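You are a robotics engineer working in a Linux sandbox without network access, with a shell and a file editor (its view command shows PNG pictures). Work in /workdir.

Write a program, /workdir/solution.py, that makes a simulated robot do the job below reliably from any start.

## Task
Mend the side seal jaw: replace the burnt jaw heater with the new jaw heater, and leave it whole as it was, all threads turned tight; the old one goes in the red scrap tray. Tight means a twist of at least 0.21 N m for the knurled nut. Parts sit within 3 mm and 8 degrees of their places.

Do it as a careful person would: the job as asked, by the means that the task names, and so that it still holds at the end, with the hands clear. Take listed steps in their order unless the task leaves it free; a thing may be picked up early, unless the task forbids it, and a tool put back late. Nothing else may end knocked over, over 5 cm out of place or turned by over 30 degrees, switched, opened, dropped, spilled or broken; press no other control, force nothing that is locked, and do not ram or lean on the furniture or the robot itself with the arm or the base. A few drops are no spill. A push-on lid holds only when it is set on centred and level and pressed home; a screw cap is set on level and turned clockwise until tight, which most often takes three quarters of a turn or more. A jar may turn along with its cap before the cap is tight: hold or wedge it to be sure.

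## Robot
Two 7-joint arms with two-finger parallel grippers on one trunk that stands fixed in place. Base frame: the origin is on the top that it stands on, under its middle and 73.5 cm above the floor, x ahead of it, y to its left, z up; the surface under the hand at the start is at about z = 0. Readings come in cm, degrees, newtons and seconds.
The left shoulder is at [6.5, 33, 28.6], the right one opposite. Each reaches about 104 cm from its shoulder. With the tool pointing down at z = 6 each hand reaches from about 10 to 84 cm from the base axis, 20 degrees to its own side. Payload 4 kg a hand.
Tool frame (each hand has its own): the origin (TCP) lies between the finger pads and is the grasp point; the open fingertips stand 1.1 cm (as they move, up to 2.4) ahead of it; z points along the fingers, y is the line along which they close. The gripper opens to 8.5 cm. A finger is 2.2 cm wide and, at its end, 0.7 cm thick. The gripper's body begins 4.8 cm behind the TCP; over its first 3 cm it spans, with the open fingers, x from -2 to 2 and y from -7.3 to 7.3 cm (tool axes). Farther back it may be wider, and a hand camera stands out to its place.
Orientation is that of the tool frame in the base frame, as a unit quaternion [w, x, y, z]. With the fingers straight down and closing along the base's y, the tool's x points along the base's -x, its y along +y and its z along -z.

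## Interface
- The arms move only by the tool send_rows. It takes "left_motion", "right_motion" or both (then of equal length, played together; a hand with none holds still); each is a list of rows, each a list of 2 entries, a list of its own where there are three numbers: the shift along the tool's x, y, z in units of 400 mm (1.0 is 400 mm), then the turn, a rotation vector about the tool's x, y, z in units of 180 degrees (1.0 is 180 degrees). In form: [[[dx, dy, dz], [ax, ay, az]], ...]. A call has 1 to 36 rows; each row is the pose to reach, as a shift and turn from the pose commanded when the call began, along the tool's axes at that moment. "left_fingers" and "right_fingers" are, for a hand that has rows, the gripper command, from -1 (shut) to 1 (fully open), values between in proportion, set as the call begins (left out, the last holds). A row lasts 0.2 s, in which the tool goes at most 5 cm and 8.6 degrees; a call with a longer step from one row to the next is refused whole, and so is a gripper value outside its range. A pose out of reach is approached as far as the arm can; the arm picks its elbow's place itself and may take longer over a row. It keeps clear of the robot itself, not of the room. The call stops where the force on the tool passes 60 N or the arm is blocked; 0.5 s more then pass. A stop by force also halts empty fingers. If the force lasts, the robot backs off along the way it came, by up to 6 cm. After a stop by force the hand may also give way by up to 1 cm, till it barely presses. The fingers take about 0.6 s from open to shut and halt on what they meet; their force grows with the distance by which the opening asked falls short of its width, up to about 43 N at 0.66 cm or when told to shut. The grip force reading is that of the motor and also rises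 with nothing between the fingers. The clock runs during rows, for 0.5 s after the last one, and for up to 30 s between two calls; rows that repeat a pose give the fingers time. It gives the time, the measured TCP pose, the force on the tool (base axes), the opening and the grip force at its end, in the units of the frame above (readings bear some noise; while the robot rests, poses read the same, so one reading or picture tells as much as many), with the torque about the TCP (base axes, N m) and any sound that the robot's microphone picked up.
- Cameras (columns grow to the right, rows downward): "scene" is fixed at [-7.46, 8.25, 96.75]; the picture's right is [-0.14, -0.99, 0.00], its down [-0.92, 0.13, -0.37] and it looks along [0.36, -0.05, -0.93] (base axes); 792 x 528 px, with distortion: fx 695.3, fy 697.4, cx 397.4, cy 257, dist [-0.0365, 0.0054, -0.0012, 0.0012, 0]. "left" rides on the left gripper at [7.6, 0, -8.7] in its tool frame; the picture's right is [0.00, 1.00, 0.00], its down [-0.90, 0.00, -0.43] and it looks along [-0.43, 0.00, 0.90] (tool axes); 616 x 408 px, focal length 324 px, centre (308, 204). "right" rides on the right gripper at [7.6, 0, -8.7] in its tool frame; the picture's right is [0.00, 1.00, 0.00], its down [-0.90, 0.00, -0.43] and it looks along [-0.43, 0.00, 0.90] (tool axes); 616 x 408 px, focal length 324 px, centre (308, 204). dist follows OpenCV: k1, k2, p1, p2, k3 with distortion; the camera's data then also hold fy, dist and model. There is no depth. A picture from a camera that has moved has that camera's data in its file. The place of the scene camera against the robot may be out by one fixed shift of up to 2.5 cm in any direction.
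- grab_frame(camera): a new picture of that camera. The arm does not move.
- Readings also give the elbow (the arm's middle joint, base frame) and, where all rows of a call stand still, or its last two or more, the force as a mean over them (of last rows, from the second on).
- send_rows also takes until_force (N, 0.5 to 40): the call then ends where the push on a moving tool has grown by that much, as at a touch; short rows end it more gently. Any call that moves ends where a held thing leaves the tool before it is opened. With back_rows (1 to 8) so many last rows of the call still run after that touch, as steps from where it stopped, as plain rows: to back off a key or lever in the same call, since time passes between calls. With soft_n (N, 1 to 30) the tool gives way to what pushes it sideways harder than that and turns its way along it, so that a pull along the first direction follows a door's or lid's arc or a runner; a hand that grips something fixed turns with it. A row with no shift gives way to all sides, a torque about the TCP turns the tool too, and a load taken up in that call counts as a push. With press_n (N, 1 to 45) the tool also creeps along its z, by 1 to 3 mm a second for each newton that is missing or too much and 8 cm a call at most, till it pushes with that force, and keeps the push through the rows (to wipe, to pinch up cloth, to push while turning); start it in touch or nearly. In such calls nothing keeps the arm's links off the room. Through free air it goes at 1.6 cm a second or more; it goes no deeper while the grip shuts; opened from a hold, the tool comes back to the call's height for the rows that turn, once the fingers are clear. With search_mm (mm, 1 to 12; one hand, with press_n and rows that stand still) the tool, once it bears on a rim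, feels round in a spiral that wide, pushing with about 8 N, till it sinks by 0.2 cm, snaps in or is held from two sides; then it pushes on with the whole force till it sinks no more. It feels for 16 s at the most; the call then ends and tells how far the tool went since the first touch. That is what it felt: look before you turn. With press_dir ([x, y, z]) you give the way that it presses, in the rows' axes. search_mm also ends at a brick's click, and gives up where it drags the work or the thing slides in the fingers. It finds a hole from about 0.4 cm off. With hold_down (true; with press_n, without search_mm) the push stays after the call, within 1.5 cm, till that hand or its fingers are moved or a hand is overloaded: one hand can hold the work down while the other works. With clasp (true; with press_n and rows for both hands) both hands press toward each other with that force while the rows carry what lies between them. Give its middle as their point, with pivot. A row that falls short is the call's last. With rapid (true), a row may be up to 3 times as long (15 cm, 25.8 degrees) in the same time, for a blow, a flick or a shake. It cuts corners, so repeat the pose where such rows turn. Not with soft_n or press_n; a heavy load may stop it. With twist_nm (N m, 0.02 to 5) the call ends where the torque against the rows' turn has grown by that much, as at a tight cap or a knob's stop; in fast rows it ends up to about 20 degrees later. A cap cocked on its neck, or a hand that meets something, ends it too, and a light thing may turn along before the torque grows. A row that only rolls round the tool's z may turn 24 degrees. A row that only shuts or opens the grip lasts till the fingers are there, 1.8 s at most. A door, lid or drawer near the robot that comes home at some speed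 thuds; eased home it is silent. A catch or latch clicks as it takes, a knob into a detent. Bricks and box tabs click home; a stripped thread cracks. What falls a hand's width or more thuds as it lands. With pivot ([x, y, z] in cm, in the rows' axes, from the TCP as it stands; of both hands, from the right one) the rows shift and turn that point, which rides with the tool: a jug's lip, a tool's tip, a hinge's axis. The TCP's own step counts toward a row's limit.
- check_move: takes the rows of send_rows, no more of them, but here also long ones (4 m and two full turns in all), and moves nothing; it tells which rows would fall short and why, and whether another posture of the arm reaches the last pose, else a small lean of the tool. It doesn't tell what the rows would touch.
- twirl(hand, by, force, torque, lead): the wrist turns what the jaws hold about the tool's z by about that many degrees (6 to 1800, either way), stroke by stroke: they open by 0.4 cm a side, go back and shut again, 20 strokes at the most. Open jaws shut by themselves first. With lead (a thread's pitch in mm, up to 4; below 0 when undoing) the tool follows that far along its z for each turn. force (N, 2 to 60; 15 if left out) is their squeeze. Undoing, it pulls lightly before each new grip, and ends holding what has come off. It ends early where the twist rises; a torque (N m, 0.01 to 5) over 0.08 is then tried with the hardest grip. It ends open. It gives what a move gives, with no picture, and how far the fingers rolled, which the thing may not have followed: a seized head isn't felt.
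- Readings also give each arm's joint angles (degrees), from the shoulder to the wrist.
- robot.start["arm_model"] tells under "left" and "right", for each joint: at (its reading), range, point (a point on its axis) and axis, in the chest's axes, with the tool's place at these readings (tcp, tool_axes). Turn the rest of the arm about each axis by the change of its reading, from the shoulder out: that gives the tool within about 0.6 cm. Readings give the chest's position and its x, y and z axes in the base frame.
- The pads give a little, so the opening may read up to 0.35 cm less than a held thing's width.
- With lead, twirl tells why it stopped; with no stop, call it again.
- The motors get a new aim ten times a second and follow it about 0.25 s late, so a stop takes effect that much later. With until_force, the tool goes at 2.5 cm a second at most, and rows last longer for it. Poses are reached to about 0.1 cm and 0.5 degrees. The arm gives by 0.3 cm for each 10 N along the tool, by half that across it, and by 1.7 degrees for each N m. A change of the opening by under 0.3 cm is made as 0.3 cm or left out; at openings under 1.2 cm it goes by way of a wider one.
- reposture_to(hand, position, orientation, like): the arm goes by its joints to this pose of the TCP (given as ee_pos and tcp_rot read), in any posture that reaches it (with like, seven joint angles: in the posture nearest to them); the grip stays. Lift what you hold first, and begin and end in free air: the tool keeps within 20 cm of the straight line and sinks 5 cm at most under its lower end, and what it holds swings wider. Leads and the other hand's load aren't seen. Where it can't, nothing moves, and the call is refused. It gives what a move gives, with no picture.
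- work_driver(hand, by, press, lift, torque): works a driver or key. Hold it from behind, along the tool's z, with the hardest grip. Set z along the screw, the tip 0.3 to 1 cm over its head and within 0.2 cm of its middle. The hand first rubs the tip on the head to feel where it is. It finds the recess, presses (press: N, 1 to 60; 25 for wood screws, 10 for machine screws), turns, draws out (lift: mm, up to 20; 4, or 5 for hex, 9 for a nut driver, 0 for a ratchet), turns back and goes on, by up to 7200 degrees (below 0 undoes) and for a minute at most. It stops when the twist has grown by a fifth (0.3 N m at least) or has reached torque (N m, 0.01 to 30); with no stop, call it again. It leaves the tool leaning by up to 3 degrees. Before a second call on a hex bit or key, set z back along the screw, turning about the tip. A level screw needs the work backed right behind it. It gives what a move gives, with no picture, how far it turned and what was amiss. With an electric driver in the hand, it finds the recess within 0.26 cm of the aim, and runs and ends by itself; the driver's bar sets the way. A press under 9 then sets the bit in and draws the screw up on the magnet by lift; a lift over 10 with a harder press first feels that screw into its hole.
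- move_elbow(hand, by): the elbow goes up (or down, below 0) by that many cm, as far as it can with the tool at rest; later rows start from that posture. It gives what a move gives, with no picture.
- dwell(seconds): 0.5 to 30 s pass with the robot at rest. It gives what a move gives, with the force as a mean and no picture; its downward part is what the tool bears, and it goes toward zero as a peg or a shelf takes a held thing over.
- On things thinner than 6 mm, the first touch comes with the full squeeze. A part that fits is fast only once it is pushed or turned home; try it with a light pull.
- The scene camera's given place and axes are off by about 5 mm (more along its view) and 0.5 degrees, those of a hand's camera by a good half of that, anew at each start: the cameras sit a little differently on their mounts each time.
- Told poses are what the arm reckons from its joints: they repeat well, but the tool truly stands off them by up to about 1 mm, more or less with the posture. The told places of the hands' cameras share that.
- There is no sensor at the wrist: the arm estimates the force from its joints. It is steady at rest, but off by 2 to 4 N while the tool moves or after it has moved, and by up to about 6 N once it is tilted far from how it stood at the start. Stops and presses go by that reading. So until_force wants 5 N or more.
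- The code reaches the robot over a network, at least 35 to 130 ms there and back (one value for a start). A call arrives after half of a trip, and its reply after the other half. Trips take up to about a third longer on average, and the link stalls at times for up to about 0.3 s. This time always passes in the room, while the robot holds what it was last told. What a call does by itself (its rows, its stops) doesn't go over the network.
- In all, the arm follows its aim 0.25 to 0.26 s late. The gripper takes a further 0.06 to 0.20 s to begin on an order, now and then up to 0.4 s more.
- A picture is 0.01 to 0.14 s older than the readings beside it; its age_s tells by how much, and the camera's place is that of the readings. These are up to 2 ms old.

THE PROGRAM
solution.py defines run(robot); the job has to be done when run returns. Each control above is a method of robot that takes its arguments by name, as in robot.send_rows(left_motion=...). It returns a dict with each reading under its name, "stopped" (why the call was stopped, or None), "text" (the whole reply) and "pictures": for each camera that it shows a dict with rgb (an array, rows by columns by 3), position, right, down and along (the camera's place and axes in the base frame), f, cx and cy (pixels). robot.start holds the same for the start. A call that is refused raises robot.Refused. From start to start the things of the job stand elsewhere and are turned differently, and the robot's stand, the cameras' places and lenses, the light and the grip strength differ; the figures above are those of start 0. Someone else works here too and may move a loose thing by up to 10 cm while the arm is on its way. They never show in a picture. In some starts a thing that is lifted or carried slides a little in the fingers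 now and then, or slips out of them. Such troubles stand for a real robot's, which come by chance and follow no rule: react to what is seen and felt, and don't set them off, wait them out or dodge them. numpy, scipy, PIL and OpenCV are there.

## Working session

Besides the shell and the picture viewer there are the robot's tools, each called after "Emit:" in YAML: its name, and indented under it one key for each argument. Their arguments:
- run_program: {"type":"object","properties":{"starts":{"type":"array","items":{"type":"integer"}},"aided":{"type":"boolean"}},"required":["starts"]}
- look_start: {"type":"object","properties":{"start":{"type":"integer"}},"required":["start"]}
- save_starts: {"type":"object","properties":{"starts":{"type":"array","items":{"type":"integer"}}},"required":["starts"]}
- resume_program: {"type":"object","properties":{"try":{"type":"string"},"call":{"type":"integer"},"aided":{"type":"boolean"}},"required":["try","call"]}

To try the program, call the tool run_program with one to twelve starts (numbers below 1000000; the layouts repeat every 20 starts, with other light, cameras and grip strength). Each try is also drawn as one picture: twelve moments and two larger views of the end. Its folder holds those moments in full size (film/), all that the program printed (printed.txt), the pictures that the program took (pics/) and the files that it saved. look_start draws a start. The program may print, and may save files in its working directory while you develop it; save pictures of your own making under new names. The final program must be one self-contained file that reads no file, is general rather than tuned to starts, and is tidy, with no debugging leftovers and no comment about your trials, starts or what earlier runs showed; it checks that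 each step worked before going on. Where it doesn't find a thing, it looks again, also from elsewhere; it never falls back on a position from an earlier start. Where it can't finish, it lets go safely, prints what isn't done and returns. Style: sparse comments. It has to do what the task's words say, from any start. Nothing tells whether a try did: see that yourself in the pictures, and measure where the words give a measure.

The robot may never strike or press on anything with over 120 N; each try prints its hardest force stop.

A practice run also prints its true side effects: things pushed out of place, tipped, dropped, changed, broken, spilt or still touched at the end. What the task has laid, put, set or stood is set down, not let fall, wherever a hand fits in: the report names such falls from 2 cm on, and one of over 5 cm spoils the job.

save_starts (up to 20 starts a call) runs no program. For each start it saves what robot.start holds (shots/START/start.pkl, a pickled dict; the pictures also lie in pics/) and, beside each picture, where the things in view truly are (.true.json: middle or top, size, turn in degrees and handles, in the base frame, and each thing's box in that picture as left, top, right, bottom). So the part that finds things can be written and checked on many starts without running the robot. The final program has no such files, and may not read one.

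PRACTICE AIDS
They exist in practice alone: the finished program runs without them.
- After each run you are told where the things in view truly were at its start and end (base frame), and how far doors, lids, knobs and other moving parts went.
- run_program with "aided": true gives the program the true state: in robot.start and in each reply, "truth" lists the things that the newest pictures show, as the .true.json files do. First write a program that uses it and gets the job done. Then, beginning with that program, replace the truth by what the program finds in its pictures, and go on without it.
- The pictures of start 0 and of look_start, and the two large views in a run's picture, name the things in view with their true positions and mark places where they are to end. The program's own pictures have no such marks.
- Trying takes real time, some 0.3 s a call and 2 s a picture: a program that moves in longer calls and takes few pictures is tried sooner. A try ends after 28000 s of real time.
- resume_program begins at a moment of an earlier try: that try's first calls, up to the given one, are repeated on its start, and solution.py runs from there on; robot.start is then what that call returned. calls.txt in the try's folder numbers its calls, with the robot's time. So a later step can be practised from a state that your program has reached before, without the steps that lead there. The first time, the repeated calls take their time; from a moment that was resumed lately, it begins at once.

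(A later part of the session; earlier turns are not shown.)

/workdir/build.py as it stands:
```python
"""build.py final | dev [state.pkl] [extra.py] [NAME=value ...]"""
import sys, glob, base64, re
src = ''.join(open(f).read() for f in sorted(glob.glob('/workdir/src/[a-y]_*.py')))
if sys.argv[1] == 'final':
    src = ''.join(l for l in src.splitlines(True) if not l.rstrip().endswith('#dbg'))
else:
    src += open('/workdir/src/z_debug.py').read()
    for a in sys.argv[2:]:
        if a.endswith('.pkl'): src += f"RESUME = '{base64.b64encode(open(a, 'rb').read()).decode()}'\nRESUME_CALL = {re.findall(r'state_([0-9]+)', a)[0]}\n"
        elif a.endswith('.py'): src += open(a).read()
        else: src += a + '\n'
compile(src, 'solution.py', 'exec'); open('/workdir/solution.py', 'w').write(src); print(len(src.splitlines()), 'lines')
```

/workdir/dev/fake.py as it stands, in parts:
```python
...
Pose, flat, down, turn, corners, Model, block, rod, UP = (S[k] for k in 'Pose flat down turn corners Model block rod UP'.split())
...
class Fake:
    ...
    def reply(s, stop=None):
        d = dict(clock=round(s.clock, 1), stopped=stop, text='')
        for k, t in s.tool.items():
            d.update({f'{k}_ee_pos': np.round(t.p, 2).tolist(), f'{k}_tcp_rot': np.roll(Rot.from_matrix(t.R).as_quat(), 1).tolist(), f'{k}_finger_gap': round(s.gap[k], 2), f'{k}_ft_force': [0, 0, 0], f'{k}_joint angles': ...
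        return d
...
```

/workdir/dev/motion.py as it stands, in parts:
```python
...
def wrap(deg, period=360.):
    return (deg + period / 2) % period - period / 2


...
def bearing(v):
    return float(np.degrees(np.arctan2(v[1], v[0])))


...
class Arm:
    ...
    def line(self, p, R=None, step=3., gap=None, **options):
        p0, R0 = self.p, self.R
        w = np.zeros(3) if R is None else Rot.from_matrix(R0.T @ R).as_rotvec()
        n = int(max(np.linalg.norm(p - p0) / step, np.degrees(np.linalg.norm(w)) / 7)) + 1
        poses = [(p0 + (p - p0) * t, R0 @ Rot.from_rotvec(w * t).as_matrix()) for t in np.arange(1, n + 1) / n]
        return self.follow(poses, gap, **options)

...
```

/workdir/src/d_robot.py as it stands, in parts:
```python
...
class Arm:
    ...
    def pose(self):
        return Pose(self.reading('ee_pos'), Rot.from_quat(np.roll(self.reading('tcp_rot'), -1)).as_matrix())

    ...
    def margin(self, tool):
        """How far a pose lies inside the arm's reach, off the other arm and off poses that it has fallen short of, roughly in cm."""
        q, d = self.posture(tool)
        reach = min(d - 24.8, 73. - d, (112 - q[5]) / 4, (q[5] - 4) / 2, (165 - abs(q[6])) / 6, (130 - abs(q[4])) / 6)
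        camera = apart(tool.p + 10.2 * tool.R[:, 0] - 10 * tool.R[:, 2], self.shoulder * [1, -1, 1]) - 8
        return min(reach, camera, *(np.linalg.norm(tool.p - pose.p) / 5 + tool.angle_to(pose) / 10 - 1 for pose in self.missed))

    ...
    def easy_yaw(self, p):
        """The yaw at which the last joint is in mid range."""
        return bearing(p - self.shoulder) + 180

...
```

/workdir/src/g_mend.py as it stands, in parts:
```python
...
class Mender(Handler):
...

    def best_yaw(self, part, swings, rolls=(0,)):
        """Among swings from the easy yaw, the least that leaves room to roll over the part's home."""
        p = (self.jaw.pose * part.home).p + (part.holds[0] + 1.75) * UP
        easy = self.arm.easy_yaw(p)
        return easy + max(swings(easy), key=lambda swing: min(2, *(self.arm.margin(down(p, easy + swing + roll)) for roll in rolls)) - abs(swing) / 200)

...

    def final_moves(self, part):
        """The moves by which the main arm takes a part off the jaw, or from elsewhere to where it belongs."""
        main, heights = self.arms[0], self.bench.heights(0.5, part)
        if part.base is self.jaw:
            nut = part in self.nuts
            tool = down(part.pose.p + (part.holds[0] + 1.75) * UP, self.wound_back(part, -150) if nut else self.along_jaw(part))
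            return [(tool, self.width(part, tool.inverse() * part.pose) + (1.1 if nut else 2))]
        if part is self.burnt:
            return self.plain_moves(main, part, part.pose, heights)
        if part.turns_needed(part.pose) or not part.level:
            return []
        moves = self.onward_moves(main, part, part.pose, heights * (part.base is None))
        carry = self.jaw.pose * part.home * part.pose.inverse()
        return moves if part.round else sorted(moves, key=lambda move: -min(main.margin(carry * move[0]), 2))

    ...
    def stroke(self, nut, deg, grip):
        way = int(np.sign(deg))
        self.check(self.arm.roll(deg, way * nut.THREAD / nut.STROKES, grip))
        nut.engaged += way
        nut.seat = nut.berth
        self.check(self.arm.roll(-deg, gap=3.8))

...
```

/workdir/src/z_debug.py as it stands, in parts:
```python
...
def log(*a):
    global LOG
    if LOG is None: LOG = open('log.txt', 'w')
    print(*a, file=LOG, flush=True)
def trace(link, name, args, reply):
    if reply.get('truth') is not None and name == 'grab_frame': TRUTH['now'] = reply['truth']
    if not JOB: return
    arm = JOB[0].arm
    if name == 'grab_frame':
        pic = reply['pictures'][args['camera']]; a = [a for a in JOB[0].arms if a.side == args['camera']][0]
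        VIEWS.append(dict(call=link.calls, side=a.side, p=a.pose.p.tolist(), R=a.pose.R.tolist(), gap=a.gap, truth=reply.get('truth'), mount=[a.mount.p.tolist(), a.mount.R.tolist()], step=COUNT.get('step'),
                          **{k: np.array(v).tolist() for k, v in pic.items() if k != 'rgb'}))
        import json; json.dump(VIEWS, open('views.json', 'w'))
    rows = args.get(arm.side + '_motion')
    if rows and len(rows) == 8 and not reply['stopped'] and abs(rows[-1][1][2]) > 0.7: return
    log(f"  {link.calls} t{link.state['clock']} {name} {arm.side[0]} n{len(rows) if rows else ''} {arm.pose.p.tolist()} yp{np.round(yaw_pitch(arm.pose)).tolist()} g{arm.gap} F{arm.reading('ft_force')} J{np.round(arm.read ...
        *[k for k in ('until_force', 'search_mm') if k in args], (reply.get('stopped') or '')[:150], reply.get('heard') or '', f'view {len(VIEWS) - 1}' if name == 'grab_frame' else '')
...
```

```bash
cd /workdir && python3 - <<'EOF'
f='src/g_mend.py'
s=open(f).read()
a=s.index("    def best_yaw"); b=s.index("    def final_moves")
s=s[:a]+'''    def best_yaw(self, part, yaws, rolls=(0,)):
        """The easiest of the yaws at which the hand has room over the part's home."""
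        def worth(yaw):
            return min(2, *(self.arm.margin(down(p, yaw + roll)) for roll in rolls)) - abs(wrap(yaw - self.arm.easy_yaw(p))) / 200
        p = (self.jaw.pose * part.home).p + (part.holds[0] + 1.75) * UP
        return max(yaws, key=worth)

    def along_jaw(self, part):
        return self.best_yaw(part, bearing(self.jaw.pose.R[:, 0]) + np.array([0, 180]))

    def wound_back(self, nut, deg):
        """The yaw from which the wrist can roll a stroke."""
        return self.best_yaw(nut, range(0, 360, 10), range(-75, 76, 15)) + deg / 2

'''+s[b:]
open(f,'w').write(s)
f='dev/fake.py'
s=open(f).read()
s=s.replace("f'{k}_joint angles': [0] * 7}","f'{k}_joint angles': [0] * 7, f'{k}_elbow': [0, 0, 99]}")
open(f,'w').write(s)
f='src/z_debug.py'
s=open(f).read()
s=s.replace("""    if rows and len(rows) == 8 and not reply['stopped'] and abs(rows[-1][1][2]) > 0.7: return
""","""    for line in (reply.get('text') or '').splitlines():
        if 'out of reach' in line: log('SHORT', link.calls, line[-130:])
    if rows and len(rows) == 8 and not reply['stopped'] and abs(rows[-1][1][2]) > 0.7: return
""")
open(f,'w').write(s)
EOF
python3 build.py dev && (timeout 400 python3 dev/fake.py 7 1 | tail -4 & timeout 400 python3 dev/fake.py 4 1 | tail -4; wait); grep -c . /tmp/fake7/log.txt; grep -A8 "STEP fit the first nut" /tmp/fake7/log.txt | cut -c1-120
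```

```text
1604 lines
   [terminal bar falls 0.0 to [22.3  0.   0.8] up [ 0. -0.  1.]]
   [burnt jaw heater falls 2.7 to [ 30.5 -27.8   1.2] up [0. 1. 0.]]
The heater is replaced and both nuts are tight.
clock 566 cpu 30 views 58 [('knurl', [4.6, -0.0, 13.7], 1.0, 2160.0), ('knurl', [-4.6, 0.0, 13.7], 1.0, 2160.0), ('heat ', [0.0, 0.0, 11.5], 1.0, 0), ('termi', [0.0, 0.0, 11.8], 1.0, 0), ('burnt', [0.8, -0.0, 1.2], 0.0, 0), ('jaw h', [-2.1, 0.0, 7.2], 1.0, 0), ('jaw h', [2.1, 0.0, 7.2], 1.0, 0)]
   [terminal bar falls 0.0 to [37.7 23.3  0.8] up [ 0. -0.  1.]]
   [burnt jaw heater falls 3.3 to [ 25.5 -23.6   1.2] up [0. 1. 0.]]
The heater is replaced and both nuts are tight.
clock 574 cpu 30 views 58 [('knurl', [4.6, -0.0, 13.7], 1.0, 2160.0), ('knurl', [-4.6, 0.0, 13.7], 1.0, 2160.0), ('heat ', [0.0, 0.0, 11.5], 1.0, 0), ('termi', [0.0, 0.0, 11.8], 1.0, 0), ('burnt', [1.6, 0.0, 1.2], 0.0, 0), ('jaw h', [-2.1, -0.0, 7.2], 1.0, 0), ('jaw h', [2.1, 0.0, 7.2], 1.0, 0)]
304
STEP fit the first nut call 212 t 370.0
  213 t373.6 send_rows r n15 [30.7, 27.04, 9.61] yp[-112.0, 0.0] g5.5 F[0, 0, 0] J[0, 0, 0, 0, 0, 0, 0]   
  214 t373.6 grab_frame r n [30.7, 27.04, 9.61] yp[-112.0, 0.0] g5.5 F[0, 0, 0] J[0, 0, 0, 0, 0, 0, 0]   view 44
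sight first nut [30.7, 27.04, 0.81] u [0.0, -0.0, 1.0] score 0.93 sup 0.95 err [0.0, 0.0, -0.0] tilt 0
  215 t374.8 send_rows r n3 [30.7, 27.04, 6.08] yp[-112.0, 0.0] g4.89 F[0, 0, 0] J[0, 0, 0, 0, 0, 0, 0]   
  216 t376.8 send_rows r n7 [30.7, 27.04, 2.58] yp[-112.0, 0.0] g4.89 F[0, 0, 0] J[0, 0, 0, 0, 0, 0, 0] until_force   
  217 t376.8 grab_frame r n [30.7, 27.04, 2.58] yp[-112.0, 0.0] g4.89 F[0, 0, 0] J[0, 0, 0, 0, 0, 0, 0]   view 45
shows first nut 0.97 first nut [30.7, 27.04, 0.81] u [0.0, 0.0, 1.0] score 0.93 sup 0.97 err [-0.0, 0.0, -0.0] tilt 0
  218 t377.6 send_rows r n1 [30.7, 27.04, 2.58] yp[-112.0, 0.0] g2.64 F[0, 0, 0] J[0, 0, 0, 0, 0, 0, 0]   
```

Emit:
run_program:
  starts: [204,224,244,215,207,227,201,213,216,219]
  aided: true

```text
start 204: the program ran to its end; ended at 778 s after 335 calls; force stops 0; side effects: none; picture: runs/025_start204/film.png
truly, at the start (base frame, cm): side seal jaw middle [33.8, 5.5, 7.2], turned -54.0 degrees; jaw heater middle [41.1, -12.5, 5.0], turned -61.0 degrees; terminal bar middle [33.8, 5.5, 11.8], turned -54.0 degrees; heat guard middle [33.8, 5.5, 11.5], turned -54.0 degrees; knurled nut middle [31.2, 9.2, 13.7], turned -54.0 degrees; knurled nut middle [36.5, 1.8, 13.7], turned -54.0 degrees; heater holder middle [44.3, -18.4, 1.7], turned -61.0 degrees; scrap tray middle [30.5, -27.0, 2.5], turned -90.0 degrees; leaflet middle [65.8, 2.4, 13.3], turned -91.0 degrees
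truly, at the end (base frame, cm): side seal jaw middle [33.9, 5.5, 7.2], turned -54.0 degrees; terminal bar middle [33.9, 5.4, 11.7], turned -55.0 degrees; heat guard middle [34.0, 5.4, 11.5], turned -54.0 degrees; knurled nut middle [31.2, 9.2, 13.7], turned -100.0 degrees; knurled nut middle [36.6, 1.7, 13.7], turned 127.0 degrees; burnt jaw heater middle [30.4, -28.6, 1.1], turned -166.0 degrees; red scrap tray top [30.5, -27.0, 0.4], turned -90.0 degrees; leaflet middle [65.8, 2.4, 13.3], turned -91.0 degrees; heater holder middle [44.3, -18.4, 1.7], turned -61.0 degrees; scrap tray middle [30.5, -27.0, 2.5], turned -90.0 degrees
The heater is replaced and both nuts are tight.

start 224: the program ran to its end; ended at 762 s after 334 calls; force stops 0; side effects: none; picture: runs/025_start224/film.png
truly, at the start (base frame, cm): side seal jaw middle [33.8, 5.5, 7.2], turned -54.0 degrees; jaw heater middle [41.1, -12.5, 5.0], turned -61.0 degrees; jaw heater middle [35.1, 3.8, 7.2], turned -54.0 degrees; terminal bar middle [33.8, 5.5, 11.8], turned -54.0 degrees; heat guard middle [33.8, 5.5, 11.5], turned -54.0 degrees; knurled nut middle [31.2, 9.2, 13.7], turned -54.0 degrees; knurled nut middle [36.5, 1.8, 13.7], turned -54.0 degrees; burnt jaw heater middle [32.6, 7.2, 7.2], turned -54.0 degrees; red scrap tray top [30.5, -27.0, 0.4], turned -90.0 degrees; heater holder middle [44.3, -18.4, 1.7], turned -61.0 degrees; scrap tray middle [30.5, -27.0, 2.5], turned -90.0 degrees; leaflet middle [65.8, 2.4, 13.3], turned -91.0 degrees
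truly, at the end (base frame, cm): side seal jaw middle [33.8, 5.5, 7.2], turned -54.0 degrees; jaw heater middle [32.6, 7.2, 7.2], turned -62.0 degrees; jaw heater middle [35.1, 3.8, 7.2], turned -54.0 degrees; terminal bar middle [33.9, 5.5, 11.7], turned -54.0 degrees; heat guard middle [33.9, 5.4, 11.5], turned -54.0 degrees; knurled nut middle [31.1, 9.2, 13.7], turned 107.0 degrees; knurled nut middle [36.5, 1.8, 13.7], turned 103.0 degrees; burnt jaw heater middle [30.5, -28.6, 1.1], turned 119.0 degrees; red scrap tray top [30.5, -27.0, 0.4], turned -90.0 degrees; leaflet middle [65.8, 2.4, 13.3], turned -91.0 degrees; heater holder middle [44.3, -18.4, 1.7], turned -61.0 degrees; scrap tray middle [30.5, -27.0, 2.5], turned -90.0 degrees
The heater is replaced and both nuts are tight.

start 244: the program ran to its end; ended at 933 s after 419 calls; force stops 0; side effects: none; picture: runs/025_start244/film.png
truly, at the start (base frame, cm): side seal jaw middle [33.8, 5.5, 7.2], turned -54.0 degrees; jaw heater middle [41.1, -12.5, 5.0], turned -61.0 degrees; jaw heater middle [35.1, 3.8, 7.2], turned -54.0 degrees; heat probe middle [33.8, 5.5, 7.9], turned -54.0 degrees; terminal bar middle [33.8, 5.5, 11.8], turned -54.0 degrees; heat guard middle [33.8, 5.5, 11.5], turned -54.0 degrees; knurled nut middle [31.2, 9.2, 13.7], turned -54.0 degrees; knurled nut middle [36.5, 1.8, 13.7], turned -54.0 degrees; burnt jaw heater middle [32.6, 7.2, 7.2], turned -54.0 degrees; red scrap tray top [30.5, -27.0, 0.4], turned -90.0 degrees; heater holder middle [44.3, -18.4, 1.7], turned -61.0 degrees; leaflet middle [65.8, 2.4, 13.3], turned -91.0 degrees; scrap tray middle [30.5, -27.0, 2.5], turned -90.0 degrees
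truly, at the end (base frame, cm): side seal jaw middle [33.7, 5.5, 7.2], turned -55.0 degrees; jaw heater middle [32.6, 7.2, 7.2], turned -63.0 degrees; jaw heater middle [34.9, 3.8, 7.2], turned -55.0 degrees; heat probe middle [33.7, 5.5, 7.9], turned -55.0 degrees; terminal bar middle [33.8, 5.5, 11.7], turned -55.0 degrees; heat guard middle [33.8, 5.5, 11.5], turned -55.0 degrees; knurled nut middle [31.1, 9.3, 13.7], turned -58.0 degrees; knurled nut middle [36.4, 1.8, 13.7], turned -166.0 degrees; burnt jaw heater middle [30.3, -28.8, 1.1], turned -13.0 degrees; red scrap tray top [30.5, -27.0, 0.4], turned -90.0 degrees; leaflet middle [65.8, 2.4, 13.3], turned -91.0 degrees; heater holder middle [44.3, -18.4, 1.7], turned -61.0 degrees; scrap tray middle [30.5, -27.0, 2.5], turned -90.0 degrees
the second nut slipped out of the fingers; trying again
The heater is replaced and both nuts are tight.

start 215: the program ran to its end; ended at 1703 s after 786 calls; force stops 0; side effects: none; picture: runs/025_start215/film.png
truly, at the start (base frame, cm): side seal jaw middle [33.4, 0.2, 7.2], turned -168.0 degrees; jaw heater middle [47.0, -16.3, 5.0], turned -107.0 degrees; jaw heater middle [31.4, -0.2, 7.2], turned -168.0 degrees; heat probe middle [33.4, 0.2, 7.9], turned -168.0 degrees; heat guard middle [33.4, 0.2, 11.5], turned -168.0 degrees; knurled nut middle [37.9, 1.2, 13.7], turned -168.0 degrees; knurled nut middle [28.9, -0.8, 13.7], turned -168.0 degrees; burnt jaw heater middle [35.5, 0.6, 7.2], turned -168.0 degrees; red scrap tray top [30.5, -27.0, 0.4], turned -90.0 degrees; heater holder middle [45.0, -22.8, 1.7], turned -107.0 degrees; scrap tray middle [30.5, -27.0, 2.5], turned -90.0 degrees; leaflet middle [63.0, -5.0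, 13.3], turned -94.0 degrees
truly, at the end (base frame, cm): side seal jaw middle [33.4, 0.1, 7.2], turned -168.0 degrees; jaw heater middle [35.4, 0.6, 7.2], turned -45.0 degrees; jaw heater middle [31.4, -0.3, 7.2], turned -168.0 degrees; heat probe middle [33.4, 0.1, 7.9], turned -168.0 degrees; heat guard middle [33.3, 0.1, 11.5], turned -169.0 degrees; knurled nut middle [37.9, 1.1, 13.7], turned -156.0 degrees; knurled nut middle [-2.2, -22.9, 0.8], turned 146.0 degrees; burnt jaw heater middle [30.6, -28.7, 1.1], turned 160.0 degrees; red scrap tray top [30.5, -27.0, 0.4], turned -90.0 degrees; scrap tray middle [30.5, -27.0, 2.5], turned -90.0 degrees
the second nut slipped out of the fingers; trying again
the second nut slipped out of the fingers; trying again
the second nut is nowhere to be seen; trying again
the second nut is nowhere to be seen; trying again
the second nut is nowhere to be seen; trying again
Stopped: it is taking too long. Not done: fit the second nut.

start 207: the program ran to its end; ended at 926 s after 403 calls; force stops 0; side effects: none; picture: runs/025_start207/film.png
truly, at the start (base frame, cm): side seal jaw middle [22.2, 19.8, 7.2], turned -29.0 degrees; jaw heater middle [39.8, -10.3, 5.0], turned -79.0 degrees; terminal bar middle [22.2, 19.8, 11.8], turned -29.0 degrees; heat guard middle [22.2, 19.8, 11.5], turned -29.0 degrees; knurled nut middle [18.2, 22.0, 13.7], turned -29.0 degrees; knurled nut middle [26.2, 17.6, 13.7], turned -29.0 degrees; red scrap tray top [25.5, -22.0, 0.4], turned -90.0 degrees; leaflet middle [59.2, 5.8, 13.3], turned -89.0 degrees; heater holder middle [41.2, -16.9, 1.7], turned -79.0 degrees; scrap tray middle [25.5, -22.0, 2.5], turned -90.0 degrees
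truly, at the end (base frame, cm): side seal jaw middle [22.2, 19.8, 7.2], turned -29.0 degrees; jaw heater middle [20.3, 20.8, 7.2], turned -120.0 degrees; terminal bar middle [22.1, 19.9, 11.7], turned -29.0 degrees; heat guard middle [22.1, 19.8, 11.5], turned -29.0 degrees; knurled nut middle [18.1, 22.0, 13.7], turned 1.0 degrees; knurled nut middle [26.2, 17.6, 13.7], turned 160.0 degrees; burnt jaw heater middle [25.4, -24.3, 1.1], turned 167.0 degrees; red scrap tray top [25.5, -22.0, 0.4], turned -90.0 degrees
the new heater slipped out of the fingers; trying again
The heater is replaced and both nuts are tight.

start 227: the program ran to its end; ended at 770 s after 329 calls; force stops 0; side effects: none; picture: runs/025_start227/film.png
truly, at the start (base frame, cm): side seal jaw middle [22.2, 19.8, 7.2], turned -29.0 degrees; jaw heater middle [39.8, -10.3, 5.0], turned -79.0 degrees; heat guard middle [22.2, 19.8, 11.5], turned -29.0 degrees; knurled nut middle [18.2, 22.0, 13.7], turned -29.0 degrees; knurled nut middle [26.2, 17.6, 13.7], turned -29.0 degrees; leaflet middle [59.2, 5.8, 13.3], turned -89.0 degrees; heater holder middle [41.2, -16.9, 1.7], turned -79.0 degrees
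truly, at the end (base frame, cm): side seal jaw middle [22.2, 19.8, 7.2], turned -29.0 degrees; jaw heater middle [20.4, 20.9, 7.2], turned -141.0 degrees; terminal bar middle [22.2, 19.7, 11.7], turned -29.0 degrees; heat guard middle [22.3, 19.8, 11.5], turned -29.0 degrees; knurled nut middle [18.2, 22.0, 13.7], turned 165.0 degrees; knurled nut middle [26.2, 17.6, 13.7], turned 165.0 degrees; burnt jaw heater middle [25.5, -24.1, 1.1], turned 150.0 degrees; red scrap tray top [25.5, -22.0, 0.4], turned -90.0 degrees
The heater is replaced and both nuts are tight.

start 201: the program ran to its end; ended at 847 s after 373 calls; force stops 0; side effects: none; picture: runs/025_start201/film.png
truly, at the start (base frame, cm): side seal jaw middle [40.8, 9.5, 7.2], turned -115.0 degrees; jaw heater middle [51.0, -6.6, 5.0], turned -119.0 degrees; jaw heater middle [39.9, 7.6, 7.2], turned -115.0 degrees; terminal bar middle [40.8, 9.5, 11.8], turned -115.0 degrees; heat guard middle [40.8, 9.5, 11.5], turned -115.0 degrees; knurled nut middle [42.8, 13.6, 13.7], turned -115.0 degrees; knurled nut middle [38.9, 5.3, 13.7], turned -115.0 degrees; burnt jaw heater middle [41.7, 11.4, 7.2], turned -115.0 degrees; heater holder middle [47.8, -12.5, 1.7], turned -119.0 degrees; leaflet middle [66.3, 9.5, 13.3], turned -89.0 degrees; scrap tray middle [30.5, -17.0, 2.5], turned -90.0 degrees
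truly, at the end (base frame, cm): side seal jaw middle [40.8, 9.4, 7.2], turned -116.0 degrees; jaw heater middle [41.8, 11.3, 7.2], turned 164.0 degrees; jaw heater middle [40.0, 7.5, 7.2], turned -116.0 degrees; terminal bar middle [40.9, 9.5, 11.7], turned -115.0 degrees; heat guard middle [40.9, 9.3, 11.5], turned -115.0 degrees; knurled nut middle [42.8, 13.6, 13.7], turned -127.0 degrees; knurled nut middle [38.9, 5.3, 13.7], turned 54.0 degrees; burnt jaw heater middle [30.6, -19.1, 1.1], turned -9.0 degrees; red scrap tray top [30.5, -17.0, 0.4], turned -90.0 degrees; leaflet middle [66.3, 9.5, 13.3], turned -89.0 degrees; heater holder middle [47.8, -12.5, 1.7], turned -119.0 degrees; scrap tray middle [30.5, -17.0, 2.5], turned -90.0 degrees
the terminal bar slipped out of the fingers; trying again
the terminal bar slipped out of the fingers; trying again
The heater is replaced and both nuts are tight.

start 213: the program ran to its end; ended at 826 s after 344 calls; force stops 0; side effects: none; picture: runs/025_start213/film.png
truly, at the start (base frame, cm): side seal jaw middle [26.2, 29.3, 7.2], turned -49.0 degrees; jaw heater middle [47.8, -6.7, 5.0], turned -92.0 degrees; terminal bar middle [26.2, 29.3, 11.8], turned -49.0 degrees; heat guard middle [26.2, 29.3, 11.5], turned -49.0 degrees; knurled nut middle [23.2, 32.8, 13.7], turned -49.0 degrees; knurled nut middle [29.2, 25.8, 13.7], turned -49.0 degrees; red scrap tray top [28.1, 2.3, 0.4], turned -91.0 degrees; scrap tray middle [28.1, 2.3, 2.5], turned -91.0 degrees; heater holder middle [47.5, -13.5, 1.7], turned -92.0 degrees; leaflet middle [62.7, 26.9, 13.3], turned -88.0 degrees
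truly, at the end (base frame, cm): side seal jaw middle [26.2, 29.3, 7.2], turned -49.0 degrees; jaw heater middle [24.8, 30.9, 7.2], turned 8.0 degrees; terminal bar middle [26.2, 29.3, 11.7], turned -49.0 degrees; heat guard middle [26.2, 29.3, 11.5], turned -48.0 degrees; knurled nut middle [23.2, 32.8, 13.7], turned -77.0 degrees; knurled nut middle [29.2, 25.8, 13.7], turned -10.0 degrees; burnt jaw heater middle [28.0, 0.8, 1.1], turned -138.0 degrees; red scrap tray top [28.1, 2.3, 0.4], turned -91.0 degrees; scrap tray middle [28.1, 2.3, 2.5], turned -91.0 degrees; leaflet middle [62.7, 26.9, 13.3], turned -88.0 degrees
The heater is replaced and both nuts are tight.

start 216: the program ran to its end; ended at 876 s after 367 calls; force stops 0; side effects: none; picture: runs/025_start216/film.png
truly, at the start (base frame, cm): side seal jaw middle [24.0, 19.0, 7.2], turned -113.0 degrees; jaw heater middle [37.8, 1.9, 5.0], turned -67.0 degrees; jaw heater middle [23.2, 17.1, 7.2], turned -113.0 degrees; heat probe middle [24.0, 19.0, 7.9], turned -113.0 degrees; terminal bar middle [24.0, 19.0, 11.8], turned -113.0 degrees; heat guard middle [24.0, 19.0, 11.5], turned -113.0 degrees; knurled nut middle [25.8, 23.3, 13.7], turned -113.0 degrees; knurled nut middle [22.2, 14.8, 13.7], turned -113.0 degrees; burnt jaw heater middle [24.8, 21.0, 7.2], turned -113.0 degrees; red scrap tray top [25.5, -12.0, 0.4], turned -90.0 degrees; heater holder middle [40.4, -4.3, 1.7], turned -67.0 degrees; leaflet middle [59.7, 16.9, 13.3], turned -86.0 degrees; scrap tray middle [25.5, -12.0, 2.5], turned -90.0 degrees
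truly, at the end (base frame, cm): side seal jaw middle [23.9, 19.0, 7.2], turned -112.0 degrees; jaw heater middle [24.7, 20.9, 7.2], turned -47.0 degrees; jaw heater middle [23.1, 17.1, 7.2], turned -112.0 degrees; heat probe middle [23.9, 19.0, 7.9], turned -111.0 degrees; terminal bar middle [23.9, 18.9, 11.7], turned -112.0 degrees; heat guard middle [23.9, 19.1, 11.5], turned -111.0 degrees; knurled nut middle [25.6, 23.3, 13.7], turned 73.0 degrees; knurled nut middle [22.2, 14.7, 13.7], turned -22.0 degrees; red scrap tray top [25.5, -12.0, 0.4], turned -90.0 degrees; heater holder middle [40.4, -4.3, 1.7], turned -67.0 degrees; leaflet middle [59.7, 16.9, 13.3], turned -86.0 degrees; scrap tray middle [25.5, -12.0, 2.5], turned -90.0 degrees
the new heater does not go in; trying again
The heater is replaced and both nuts are tight.

start 219: the program ran to its end; ended at 766 s after 338 calls; force stops 0; side effects: none; picture: runs/025_start219/film.png
truly, at the start (base frame, cm): side seal jaw middle [25.5, 3.2, 7.2], turned -45.0 degrees; jaw heater middle [37.5, -12.7, 5.0], turned -97.0 degrees; terminal bar middle [25.5, 3.2, 11.8], turned -45.0 degrees; heat guard middle [25.5, 3.2, 11.5], turned -45.0 degrees; knurled nut middle [22.2, 6.5, 13.7], turned -45.0 degrees; knurled nut middle [28.7, -0.1, 13.7], turned -45.0 degrees; red scrap tray top [25.5, -17.0, 0.4], turned -90.0 degrees; leaflet middle [56.4, 24.6, 13.3], turned -102.0 degrees; heater holder middle [36.7, -19.4, 1.7], turned -97.0 degrees; scrap tray middle [25.5, -17.0, 2.5], turned -90.0 degrees
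truly, at the end (base frame, cm): side seal jaw middle [25.5, 3.2, 7.2], turned -45.0 degrees; terminal bar middle [25.6, 3.2, 11.7], turned -45.0 degrees; heat guard middle [25.4, 3.2, 11.5], turned -45.0 degrees; knurled nut middle [22.2, 6.4, 13.7], turned -113.0 degrees; knurled nut middle [28.7, -0.1, 13.7], turned 48.0 degrees; scrap tray middle [25.5, -17.0, 2.5], turned -90.0 degrees; heater holder middle [36.7, -19.4, 1.7], turned -97.0 degrees; leaflet middle [56.4, 24.6, 13.3], turned -102.0 degrees
The heater is replaced and both nuts are tight.
```

```bash
cd /workdir; grep -c SHORT runs/025_*/log.txt; grep -h SHORT runs/025_*/log.txt | cut -c1-170 | head -20; for s in 204 224 244; do grep -n "reposture\|move_elbow" runs/025_start$s/log.txt | tail -n +3| cut -c1-160; done; sed -n '/STEP scrap/,/STEP fit the terminal/p' runs/025_start204/log.txt | grep "^  " | cut -c1-150 | head -42
```

```text
runs/025_start201/log.txt:0
runs/025_start204/log.txt:1
runs/025_start207/log.txt:0
runs/025_start213/log.txt:1
runs/025_start215/log.txt:0
runs/025_start216/log.txt:0
runs/025_start219/log.txt:0
runs/025_start224/log.txt:0
runs/025_start227/log.txt:0
runs/025_start244/log.txt:0
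SHORT 165 , approached as far as the arm can: row 14 (row 14: joint 4, 6 at its end (1 is at the shoulder); short by 0.8 cm and 0.0 degrees)
SHORT 344 ch, approached as far as the arm can: row 7 (row 7: joint 4, 6 at its end (1 is at the shoulder); short by 1.9 cm and 0.0 degrees)
136:  156 t353.2 move_elbow l n [30.54, -24.78, 10.83] yp[89.0, -45.0] g1.59 F[0.2, 0.2, 0.7] J[45, 43, -15, 108, 65, -17, -31]   
147:  167 t382.5 reposture_to l n [44.08, 15.32, 39.93] yp[-205.0, -0.0] g8.52 F[-1.6, -0.9, -0.1] J[26, 14, 1, 73, 0, 93, 1]   
140:  160 t362.5 move_elbow l n [30.37, -24.73, 10.76] yp[90.0, -45.0] g1.6 F[-0.1, -0.7, -1.0] J[44, 43, -17, 108, 62, -16, -28]   
146:  166 t375.9 move_elbow l n [30.39, -25.72, 13.54] yp[57.0, -26.0] g8.47 F[0.1, -0.5, 0.0] J[51, 46, -9, 76, -23, 50, 80]   
357:  330 t716.1 move_elbow l n [18.25, -12.99, 12.08] yp[41.0, 6.0] g4.92 F[2.4, -1.1, -2.4] J[67, 38, -18, 92, 20, 57, 45]   
375:  347 t743.5 move_elbow l n [46.62, 23.42, 6.13] yp[-260.0, -36.0] g2.79 F[0.9, -0.6, -1.1] J[-23, 41, -14, 119, -53, 33, 140]   
  145 t330.9 grab_frame l n [33.86, 5.32, 20.0] yp[-235.0, -0.0] g5.49 F[-1.6, -1.7, -2.1] J[64, 19, 26, 107, -10, 56, 21]   view 23
  146 t332.6 send_rows l n1 [32.67, 7.06, 18.24] yp[-235.0, 0.0] g3.6 F[-0.6, -2.4, -0.3] J[64, 18, 26, 111, -10, 53, 22]   
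  147 t333.7 send_rows l n2 [32.66, 7.2, 15.09] yp[-235.0, -0.0] g3.6 F[-0.1, -1.7, 0.1] J[62, 21, 24, 115, -12, 46, 23]   
  148 t335.6 send_rows l n7 [32.7, 7.13, 11.57] yp[-235.0, -0.0] g3.6 F[-0.6, -2.4, -0.9] J[62, 25, 24, 117, -15, 40, 26] until_force   
  149 t335.6 grab_frame l n [32.7, 7.13, 11.57] yp[-235.0, -0.0] g3.6 F[-0.6, -2.4, -0.9] J[62, 25, 24, 117, -15, 40, 26]   view 24
  150 t336.9 send_rows l n1 [32.68, 7.1, 11.6] yp[-235.0, -0.0] g1.59 F[-1.3, -4.5, -0.8] J[62, 25, 24, 117, -15, 40, 26]   
  151 t339.9 send_rows l n12 [32.72, 7.05, 25.02] yp[-235.0, -0.0] g1.59 F[-0.5, -2.7, -0.8] J[65, 12, 26, 104, -6, 64, 18]   
  152 t344.3 send_rows l n19 [30.98, -27.0, 18.0] yp[-270.0, -0.0] g1.59 F[-3.0, -2.1, -0.9] J[72, 54, 14, 45, -12, 82, 28]   
  153 t344.3 grab_frame l n [30.98, -27.0, 18.0] yp[-270.0, -0.0] g1.59 F[-3.0, -2.1, -0.9] J[72, 54, 14, 45, -12, 82, 28]   view 25
  154 t346.7 send_rows l n6 [30.51, -25.14, 11.45] yp[90.0, -37.0] g1.59 F[-1.9, -2.7, -0.7] J[43, 43, -23, 101, -36, 8, 68]   
  155 t348.4 send_rows l n1 [30.58, -24.76, 10.86] yp[89.0, -45.0] g1.59 F[-2.7, -1.2, 0.5] J[27, 51, -44, 107, -31, -7, 75]   
  156 t353.2 move_elbow l n [30.54, -24.78, 10.83] yp[89.0, -45.0] g1.59 F[0.2, 0.2, 0.7] J[45, 43, -15, 108, 65, -17, -31]   
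  157 t354.7 send_rows l n1 [30.55, -24.85, 9.12] yp[89.0, -45.0] g1.59 F[-2.5, -0.5, 0.9] J[47, 45, -12, 108, 61, -20, -27]   
  158 t358.2 send_rows l n15 [30.55, -24.82, 6.42] yp[89.0, -45.0] g1.59 F[-1.8, 0.1, 4.3] J[50, 48, -8, 109, 55, -24, -21] until_force   
  159 t359.2 send_rows l n1 [30.48, -24.78, 6.22] yp[89.0, -45.0] g3.45 F[-1.9, 0.2, -0.1] J[49, 48, -9, 109, 56, -24, -22]   
  160 t360.7 send_rows l n5 [30.49, -24.78, 13.29] yp[90.0, -45.0] g3.45 F[-2.6, -0.3, -0.5] J[41, 41, -21, 107, 74, -12, -40]   
  161 t363.2 send_rows l n5 [30.48, -25.74, 13.15] yp[57.0, -26.0] g8.52 F[-2.1, -0.3, -1.0] J[60, 46, 7, 76, 143, -54, -91]   
  162 t364.8 send_rows l n5 [30.46, -26.72, 13.25] yp[25.0, -8.0] g8.52 F[-0.7, -0.1, 0.2] J[71, 55, 18, 53, 157, -75, -79]   
  163 t365.9 send_rows l n3 [30.45, -27.03, 13.23] yp[12.0, 0.0] g8.52 F[-1.4, -1.7, 1.4] J[78, 56, 27, 51, 157, -77, -68]   
  164 t365.9 grab_frame l n [30.45, -27.03, 13.23] yp[12.0, 0.0] g8.52 F[-1.4, -1.7, 1.4] J[78, 56, 27, 51, 157, -77, -68]   view 26
  165 t369.4 send_rows l n17 [30.44, -26.87, 32.81] yp[12.0, -0.0] g8.52 F[-2.2, -3.6, -0.2] J[68, 60, 30, 2, 151, -118, -79]   
  167 t382.5 reposture_to l n [44.08, 15.32, 39.93] yp[-205.0, -0.0] g8.52 F[-1.6, -0.9, -0.1] J[26, 14, 1, 73, 0, 93, 1]   
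  168 t389.8 send_rows l n33 [30.64, -27.11, 13.06] yp[-248.0, 0.0] g8.52 F[0.0, -2.2, -1.2] J[64, 56, -11, 49, 10, 76, -5]   
  169 t390.7 send_rows l n1 [30.48, -27.02, 13.2] yp[-248.0, -0.0] g8.52 F[-0.3, -1.1, -1.0] J[63, 56, -12, 50, 10, 74, -5]   
  170 t390.7 grab_frame l n [30.48, -27.02, 13.2] yp[-248.0, -0.0] g8.52 F[-0.3, -1.1, -1.0] J[63, 56, -12, 50, 10, 74, -5]   view 27
  171 t394.3 send_rows l n15 [30.44, -27.09, 13.2] yp[-148.0, 0.0] g8.52 F[0.3, -1.4, -0.5] J[71, 55, 9, 50, -8, 75, -96]   
  172 t394.3 grab_frame l n [30.44, -27.09, 13.2] yp[-148.0, 0.0] g8.52 F[0.3, -1.4, -0.5] J[71, 55, 9, 50, -8, 75, -96]   view 28
  173 t404.0 send_rows l n18 [44.89, -18.55, 20.04] yp[-241.0, -0.0] g5.52 F[-0.8, -1.4, -1.2] J[50, 53, -10, 44, 8, 84, 4]   
  174 t404.0 grab_frame l n [44.89, -18.55, 20.04] yp[-241.0, -0.0] g5.52 F[-0.8, -1.4, -1.2] J[50, 53, -10, 44, 8, 84, 4]   view 29
  175 t405.9 send_rows l n6 [41.1, -12.42, 13.41] yp[-232.0, -0.0] g3.84 F[-0.9, -1.1, -0.4] J[48, 45, -9, 73, 7, 63, -4]   
  176 t406.7 send_rows l n1 [41.1, -12.4, 12.76] yp[-232.0, -0.0] g3.84 F[-1.3, -0.9, 1.3] J[48, 45, -9, 73, 7, 62, -4]   
  177 t408.6 send_rows l n7 [41.15, -12.55, 9.45] yp[-232.0, 0.0] g3.84 F[-1.9, -2.7, -0.6] J[48, 48, -8, 74, 7, 59, -5] until_force   
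  178 t408.6 grab_frame l n [41.15, -12.55, 9.45] yp[-232.0, 0.0] g3.84 F[-1.9, -2.7, -0.6] J[48, 48, -8, 74, 7, 59, -5]   view 30
  179 t409.9 send_rows l n1 [41.16, -12.55, 9.49] yp[-232.0, 0.0] g1.56 F[-1.6, -2.7, -0.2] J[48, 48, -8, 74, 7, 59, -5]   
  180 t411.3 send_rows l n4 [41.12, -12.49, 14.04] yp[-232.0, 0.0] g1.56 F[-1.1, -2.0, 0.9] J[48, 45, -9, 71, 7, 65, -4]   
  181 t414.0 send_rows l n11 [32.58, 6.96, 25.16] yp[-235.0, 0.0] g1.56 F[-1.1, -2.8, -0.5] J[35, 13, -11, 103, 3, 65, 7]   
  182 t415.3 send_rows l n3 [32.6, 7.06, 19.72] yp[-235.0, 1.0] g1.56 F[-0.8, -2.1, -0.2] J[35, 17, -11, 109, 4, 55, 7]   
  183 t415.3 grab_frame l n [32.6, 7.06, 19.72] yp[-235.0, 1.0] g1.56 F[-0.8, -2.1, -0.2] J[35, 17, -11, 109, 4, 55, 7]   view 31
  184 t416.8 send_rows l n1 [32.85, 7.1, 18.89] yp[-235.0, 0.0] g1.56 F[-0.9, -1.7, 1.0] J[35, 18, -11, 109, 4, 54, 7]   
  185 t424.5 send_rows l n36 [32.71, 7.02, 11.92] yp[-235.0, 1.0] g1.56 F[-4.8, -3.8, 0.9] J[36, 25, -10, 115, 7, 41, 4] until_force   
  186 t425.6 send_rows l n4 [32.74, 7.0, 11.65] yp[-235.0, 1.0] g1.56 F[-1.4, -1.7, 0.9] J[36, 25, -10, 115, 7, 41, 4] until_force stopped in row 3 (l
  187 t425.6 grab_frame l n [32.74, 7.0, 11.65] yp[-235.0, 1.0] g1.56 F[-1.4, -1.7, 0.9] J[36, 25, -10, 115, 7, 41, 4]   view 32
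```

```bash
cd /workdir && sed -n '/STEP fit the new/,/STEP fit the terminal/p' runs/025_start216/log.txt | cut -c1-190 | grep -v "^  File\|^    \|grab_frame" | head -90
```

```text
STEP fit the new heater call 166 t 385.6
  167 t396.5 send_rows r n26 [40.48, -3.9, 20.0] yp[-67.0, 0.0] g5.52 F[-0.3, -2.1, 2.2] J[21, 28, -29, 94, 15, 62, 59]   
sight heater holder [40.43, -4.15, 0.0] u [0.0, -0.0, 1.0] score 0.76 sup 0.93 err [0.03, 0.15, 0.0] tilt 0 dyaw 0.1
  169 t399.6 send_rows r n11 [37.76, 2.13, 13.29] yp[-132.0, 0.0] g3.84 F[0.8, -2.8, 1.1] J[41, 34, -11, 96, 7, 52, -6]   
  170 t400.4 send_rows r n1 [37.76, 1.96, 12.84] yp[-132.0, 0.0] g3.84 F[0.7, -2.2, 0.5] J[41, 34, -10, 96, 8, 51, -6]   
  171 t402.3 send_rows r n7 [37.79, 2.1, 9.47] yp[-132.0, 0.0] g3.84 F[1.5, -1.0, 0.9] J[41, 37, -10, 98, 8, 46, -7] until_force   
shows new heater 0.57 heater holder [40.47, -4.1, -0.0] u [0.0, -0.0, 1.0] score 0.77 sup 0.84 err [0.07, 0.2, 0.0] tilt 0 dyaw 0.2
  173 t403.6 send_rows r n1 [37.8, 2.12, 9.5] yp[-132.0, -0.0] g1.6 F[1.3, -0.8, 1.2] J[41, 37, -10, 98, 8, 46, -7]   
  174 t405.0 send_rows r n4 [37.79, 2.08, 14.12] yp[-132.0, 0.0] g1.6 F[-1.0, -2.0, -1.3] J[40, 33, -11, 95, 7, 53, -6]   
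  175 t408.2 send_rows r n12 [24.67, 21.07, 25.08] yp[-112.0, -0.0] g1.6 F[0.7, -2.2, 1.1] J[63, 40, -16, 61, 11, 80, -10]   
  176 t409.5 send_rows r n3 [24.79, 21.1, 19.77] yp[-112.0, 0.0] g1.6 F[-2.0, -2.0, 0.1] J[63, 42, -16, 67, 11, 73, -11]   
hold new heater [24.82, 21.1, 14.84] u [-0.05, -0.11, 0.99] score 0.45 sup 0.65 err [-0.08, 0.2, -0.46] tilt 0 BIG
sight jaw [24.01, 19.09, -0.0] u [-0.0, 0.0, 1.0] score 0.71 sup 0.88 err [0.01, 0.09, 0.0] tilt 0 dyaw 0.5
  178 t411.6 send_rows r n5 [24.83, 21.02, 25.54] yp[-112.0, 0.0] g1.6 F[-0.8, -2.5, -0.6] J[63, 40, -16, 60, 10, 82, -10]   
  179 t412.7 send_rows r n1 [25.06, 21.55, 25.54] yp[-112.0, 7.0] g1.6 F[0.1, -1.9, 0.8] J[66, 46, -11, 47, 7, 94, -7]   
  180 t414.0 send_rows r n4 [25.0, 21.56, 19.24] yp[-112.0, 7.0] g1.6 F[0.1, -1.3, -0.2] J[66, 48, -11, 55, 8, 84, -8]   
  181 t416.8 send_rows r n36 [25.0, 21.56, 17.62] yp[-112.0, 7.0] g1.6 F[1.6, -2.5, 2.3] J[66, 49, -11, 57, 8, 82, -8] until_force stopped in row 11 (right hand): the force on the tool chang
hold new heater [24.79, 21.0, 12.7] u [-0.0, 0.0, 1.0] score 0.54 sup 0.71 err [-0.01, 0.1, -0.5] tilt 7 BIG
insert False True 5.50 new heater [24.78, 21.01, 12.7] u [-0.0, 0.0, 1.0] score 0.00  err [-0.02, 0.11, -0.5] tilt 7 BIG
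  183 t434.7 send_rows r n5 [25.12, 21.93, 16.36] yp[-112.0, 7.0] g1.6 F[0.6, -4.2, 1.2] J[66, 50, -11, 57, 8, 80, -8] search_mm stopped in row 5 (right hand): it sank and bears again, or is
  184 t436.1 send_rows r n25 [25.1, 21.94, 16.35] yp[-112.0, 7.0] g1.6 F[0.5, -3.9, 1.5] J[66, 50, -11, 57, 8, 80, -8] until_force stopped in row 4 (right hand): the force on the tool change
hold new heater [24.94, 21.42, 11.55] u [-0.01, 0.0, 1.0] score 0.38 sup 0.50 err [-0.06, 0.12, -0.45] tilt 7 BIG
insert True True 4.35 new heater [24.92, 21.42, 11.55] u [-0.01, 0.0, 1.0] score 0.00  err [-0.08, 0.12, -0.45] tilt 7 BIG
  186 t437.6 send_rows r n4 [25.1, 21.99, 20.09] yp[-112.0, 7.0] g1.6 F[0.4, -2.6, 1.1] J[66, 48, -11, 53, 8, 86, -8]   
  187 t438.4 send_rows r n1 [25.05, 21.55, 20.18] yp[-112.0, 7.0] g1.6 F[1.1, -1.8, 1.9] J[66, 48, -11, 55, 8, 85, -8]   
hold new heater [24.87, 21.06, 15.44] u [-0.0, -0.0, 1.0] score 0.37 sup 0.53 err [-0.03, 0.06, -0.46] tilt 7 BIG
sight jaw [24.0, 19.12, -0.0] u [-0.0, 0.0, 1.0] score 0.62 sup 0.75 err [0.0, 0.12, 0.0] tilt 0 dyaw 0.5
  189 t440.3 send_rows r n1 [25.0, 21.51, 18.98] yp[-112.0, 7.0] g1.6 F[-0.4, -1.2, 0.6] J[66, 48, -11, 56, 8, 84, -8]   
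  190 t443.0 send_rows r n36 [25.01, 21.55, 17.53] yp[-112.0, 7.0] g1.6 F[0.2, -0.7, 1.5] J[66, 49, -11, 58, 8, 81, -8] until_force stopped in row 11 (right hand): the force on the tool chan
hold new heater [24.83, 21.11, 12.8] u [-0.0, -0.0, 1.0] score 0.49 sup 0.66 err [-0.07, 0.21, -0.4] tilt 7 BIG
insert False True 5.60 new heater [24.84, 21.1, 12.8] u [-0.0, -0.0, 1.0] score 0.00  err [-0.06, 0.2, -0.4] tilt 7 BIG
  192 t460.4 send_rows r n5 [25.11, 22.09, 17.32] yp[-112.0, 7.0] g1.6 F[0.3, -1.1, 9.2] J[66, 49, -12, 56, 8, 82, -7] search_mm   
  193 t461.7 send_rows r n31 [25.1, 22.09, 17.3] yp[-112.0, 6.0] g1.6 F[1.1, -1.5, 1.7] J[66, 49, -12, 57, 8, 81, -7] until_force stopped in row 4 (right hand): the force on the tool changed
hold new heater [24.93, 21.63, 12.54] u [-0.0, -0.01, 1.0] score 0.31 sup 0.45 err [0.03, 0.33, -0.56] tilt 14 BIG
insert True True 5.34 new heater [24.91, 21.63, 12.54] u [-0.0, -0.01, 1.0] score 0.00  err [0.01, 0.33, -0.56] tilt 14 BIG
  195 t463.1 send_rows r n3 [25.03, 21.98, 20.09] yp[-112.0, 7.0] g1.6 F[1.3, -3.8, 0.7] J[66, 48, -12, 53, 8, 86, -7]   
  196 t463.9 send_rows r n1 [25.01, 21.53, 19.99] yp[-112.0, 7.0] g1.6 F[0.3, -4.4, 0.8] J[66, 48, -12, 54, 8, 86, -7]   
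hold new heater [24.63, 20.56, 15.14] u [0.05, 0.13, 0.99] score 0.45 sup 0.67 err [-0.07, -0.14, -0.66] tilt 15 BIG
sight jaw [24.01, 19.13, -0.0] u [-0.0, 0.0, 1.0] score 0.64 sup 0.78 err [0.01, 0.13, 0.0] tilt 0 dyaw 0.6
  198 t466.5 send_rows r n5 [24.98, 21.53, 25.62] yp[-112.0, 7.0] g1.6 F[0.6, -1.1, -0.7] J[66, 46, -12, 47, 8, 94, -7]   
  199 t467.4 send_rows r n2 [24.96, 21.41, 25.5] yp[-113.0, -1.0] g1.6 F[0.4, -1.7, -0.1] J[65, 39, -12, 61, 8, 79, -8]   
  200 t468.8 send_rows r n4 [24.98, 21.45, 19.24] yp[-112.0, -1.0] g1.6 F[-0.6, -1.2, 0.1] J[64, 41, -12, 69, 8, 70, -8]   
  201 t471.8 send_rows r n36 [24.97, 21.45, 17.37] yp[-112.0, -1.0] g1.6 F[-0.9, -2.3, 2.5] J[64, 42, -12, 70, 8, 67, -9] until_force stopped in row 12 (right hand): the force on the tool ch
hold new heater [24.81, 21.13, 12.3] u [0.0, -0.01, 1.0] score 0.43 sup 0.61 err [-0.09, -0.07, -0.8] tilt 6 BIG
insert False True 5.10 new heater [24.81, 21.13, 12.3] u [0.0, -0.01, 1.0] score 0.00  err [-0.09, -0.07, -0.8] tilt 6 BIG
  203 t478.1 send_rows r n5 [25.01, 21.12, 15.16] yp[-112.0, -3.0] g1.6 F[-0.6, -1.5, -0.2] J[63, 42, -12, 75, 8, 61, -8] search_mm stopped in row 5 (right hand): it sank and bears again, or
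  204 t479.4 send_rows r n18 [24.97, 21.11, 15.05] yp[-112.0, -3.0] g1.6 F[-0.7, -1.4, -0.8] J[63, 42, -12, 75, 8, 61, -8] until_force stopped in row 4 (right hand): the force on the tool ch
hold new heater [24.8, 20.9, 10.15] u [0.01, -0.03, 1.0] score 0.39 sup 0.51 err [-0.1, -0.1, -0.65] tilt 3 BIG
insert True True 2.95 new heater [24.76, 20.91, 10.15] u [0.01, -0.03, 1.0] score 0.00  err [-0.14, -0.09, -0.65] tilt 3 BIG
  206 t481.3 send_rows r n6 [24.97, 21.09, 20.27] yp[-112.0, -3.0] g1.6 F[1.1, -2.1, 2.5] J[63, 40, -13, 70, 8, 69, -8]   
OOPS the new heater does not go in call 206
Traceback (most recent call last):
<run_path>.Failed: the new heater does not go in

  207 t482.1 send_rows r n1 [24.94, 21.47, 20.13] yp[-112.0, -1.0] g1.6 F[0.1, -2.5, 0.9] J[65, 41, -12, 67, 9, 72, -9]   
hold new heater [24.92, 21.39, 15.89] u [0.03, 0.07, 1.0] score 0.44 sup 0.65 err [-0.08, 0.09, -0.01] tilt 4
sight jaw [24.01, 19.11, -0.0] u [-0.0, 0.0, 1.0] score 0.71 sup 0.90 err [0.01, 0.11, 0.0] tilt 0 dyaw 0.5
  209 t483.4 send_rows r n1 [24.75, 20.82, 18.58] yp[-113.0, -6.0] g1.6 F[-0.3, -1.6, 2.0] J[64, 38, -12, 77, 9, 61, -10]   
  210 t491.1 send_rows r n36 [24.73, 20.82, 11.53] yp[-113.0, -6.0] g1.6 F[-0.4, -0.1, -0.1] J[64, 42, -11, 82, 10, 51, -11] until_force   
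  211 t492.3 send_rows r n4 [24.75, 20.84, 11.48] yp[-113.0, -6.0] g1.6 F[-0.4, -0.1, -0.1] J[64, 42, -11, 82, 10, 51, -11] until_force stopped in row 3 (right hand): the force on the tool c
hold new heater [24.84, 21.1, 7.31] u [0.0, -0.0, 1.0] score 0.33 sup 0.43 err [-0.06, 0.2, 0.11] tilt 1
insert False True 0.11 new heater [24.85, 21.1, 7.31] u [0.0, -0.0, 1.0] score 0.00  err [-0.05, 0.2, 0.11] tilt 1
  213 t493.5 send_rows r n1 [24.75, 20.84, 11.45] yp[-113.0, -6.0] g2.75 F[0.0, 0.0, -0.5] J[64, 42, -11, 82, 10, 51, -11]   
  214 t494.5 send_rows r n2 [24.72, 20.78, 16.38] yp[-113.0, -6.0] g2.75 F[0.2, -3.3, -0.5] J[64, 39, -12, 79, 9, 57, -10]   
  215 t495.6 send_rows r n3 [24.04, 19.17, 20.01] yp[-112.0, -0.0] g5.56 F[-1.6, -3.3, 0.2] J[64, 38, -13, 72, 8, 70, -10]   
sight jaw [24.0, 19.16, -0.0] u [-0.0, 0.0, 1.0] score 0.70 sup 0.86 err [-0.0, 0.16, 0.0] tilt 0 dyaw 0.5
heights [(0.69, np.float64(7.32)), (0.68, np.float64(7.35)), (0.24, np.float64(9.03))] jaw [24.0, 19.16, -0.0] u [-0.0, 0.0, 1.0] score 0.00  err [-0.0, 0.16, 0.0] tilt 0 dyaw 0.5
height 0.12 jaw [24.0, 19.16, -0.0] u [-0.0, 0.0, 1.0] score 0.00  err [-0.0, 0.16, 0.0] tilt 0 dyaw 0.5
STEP fit the terminal bar call 216 t 495.6
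```

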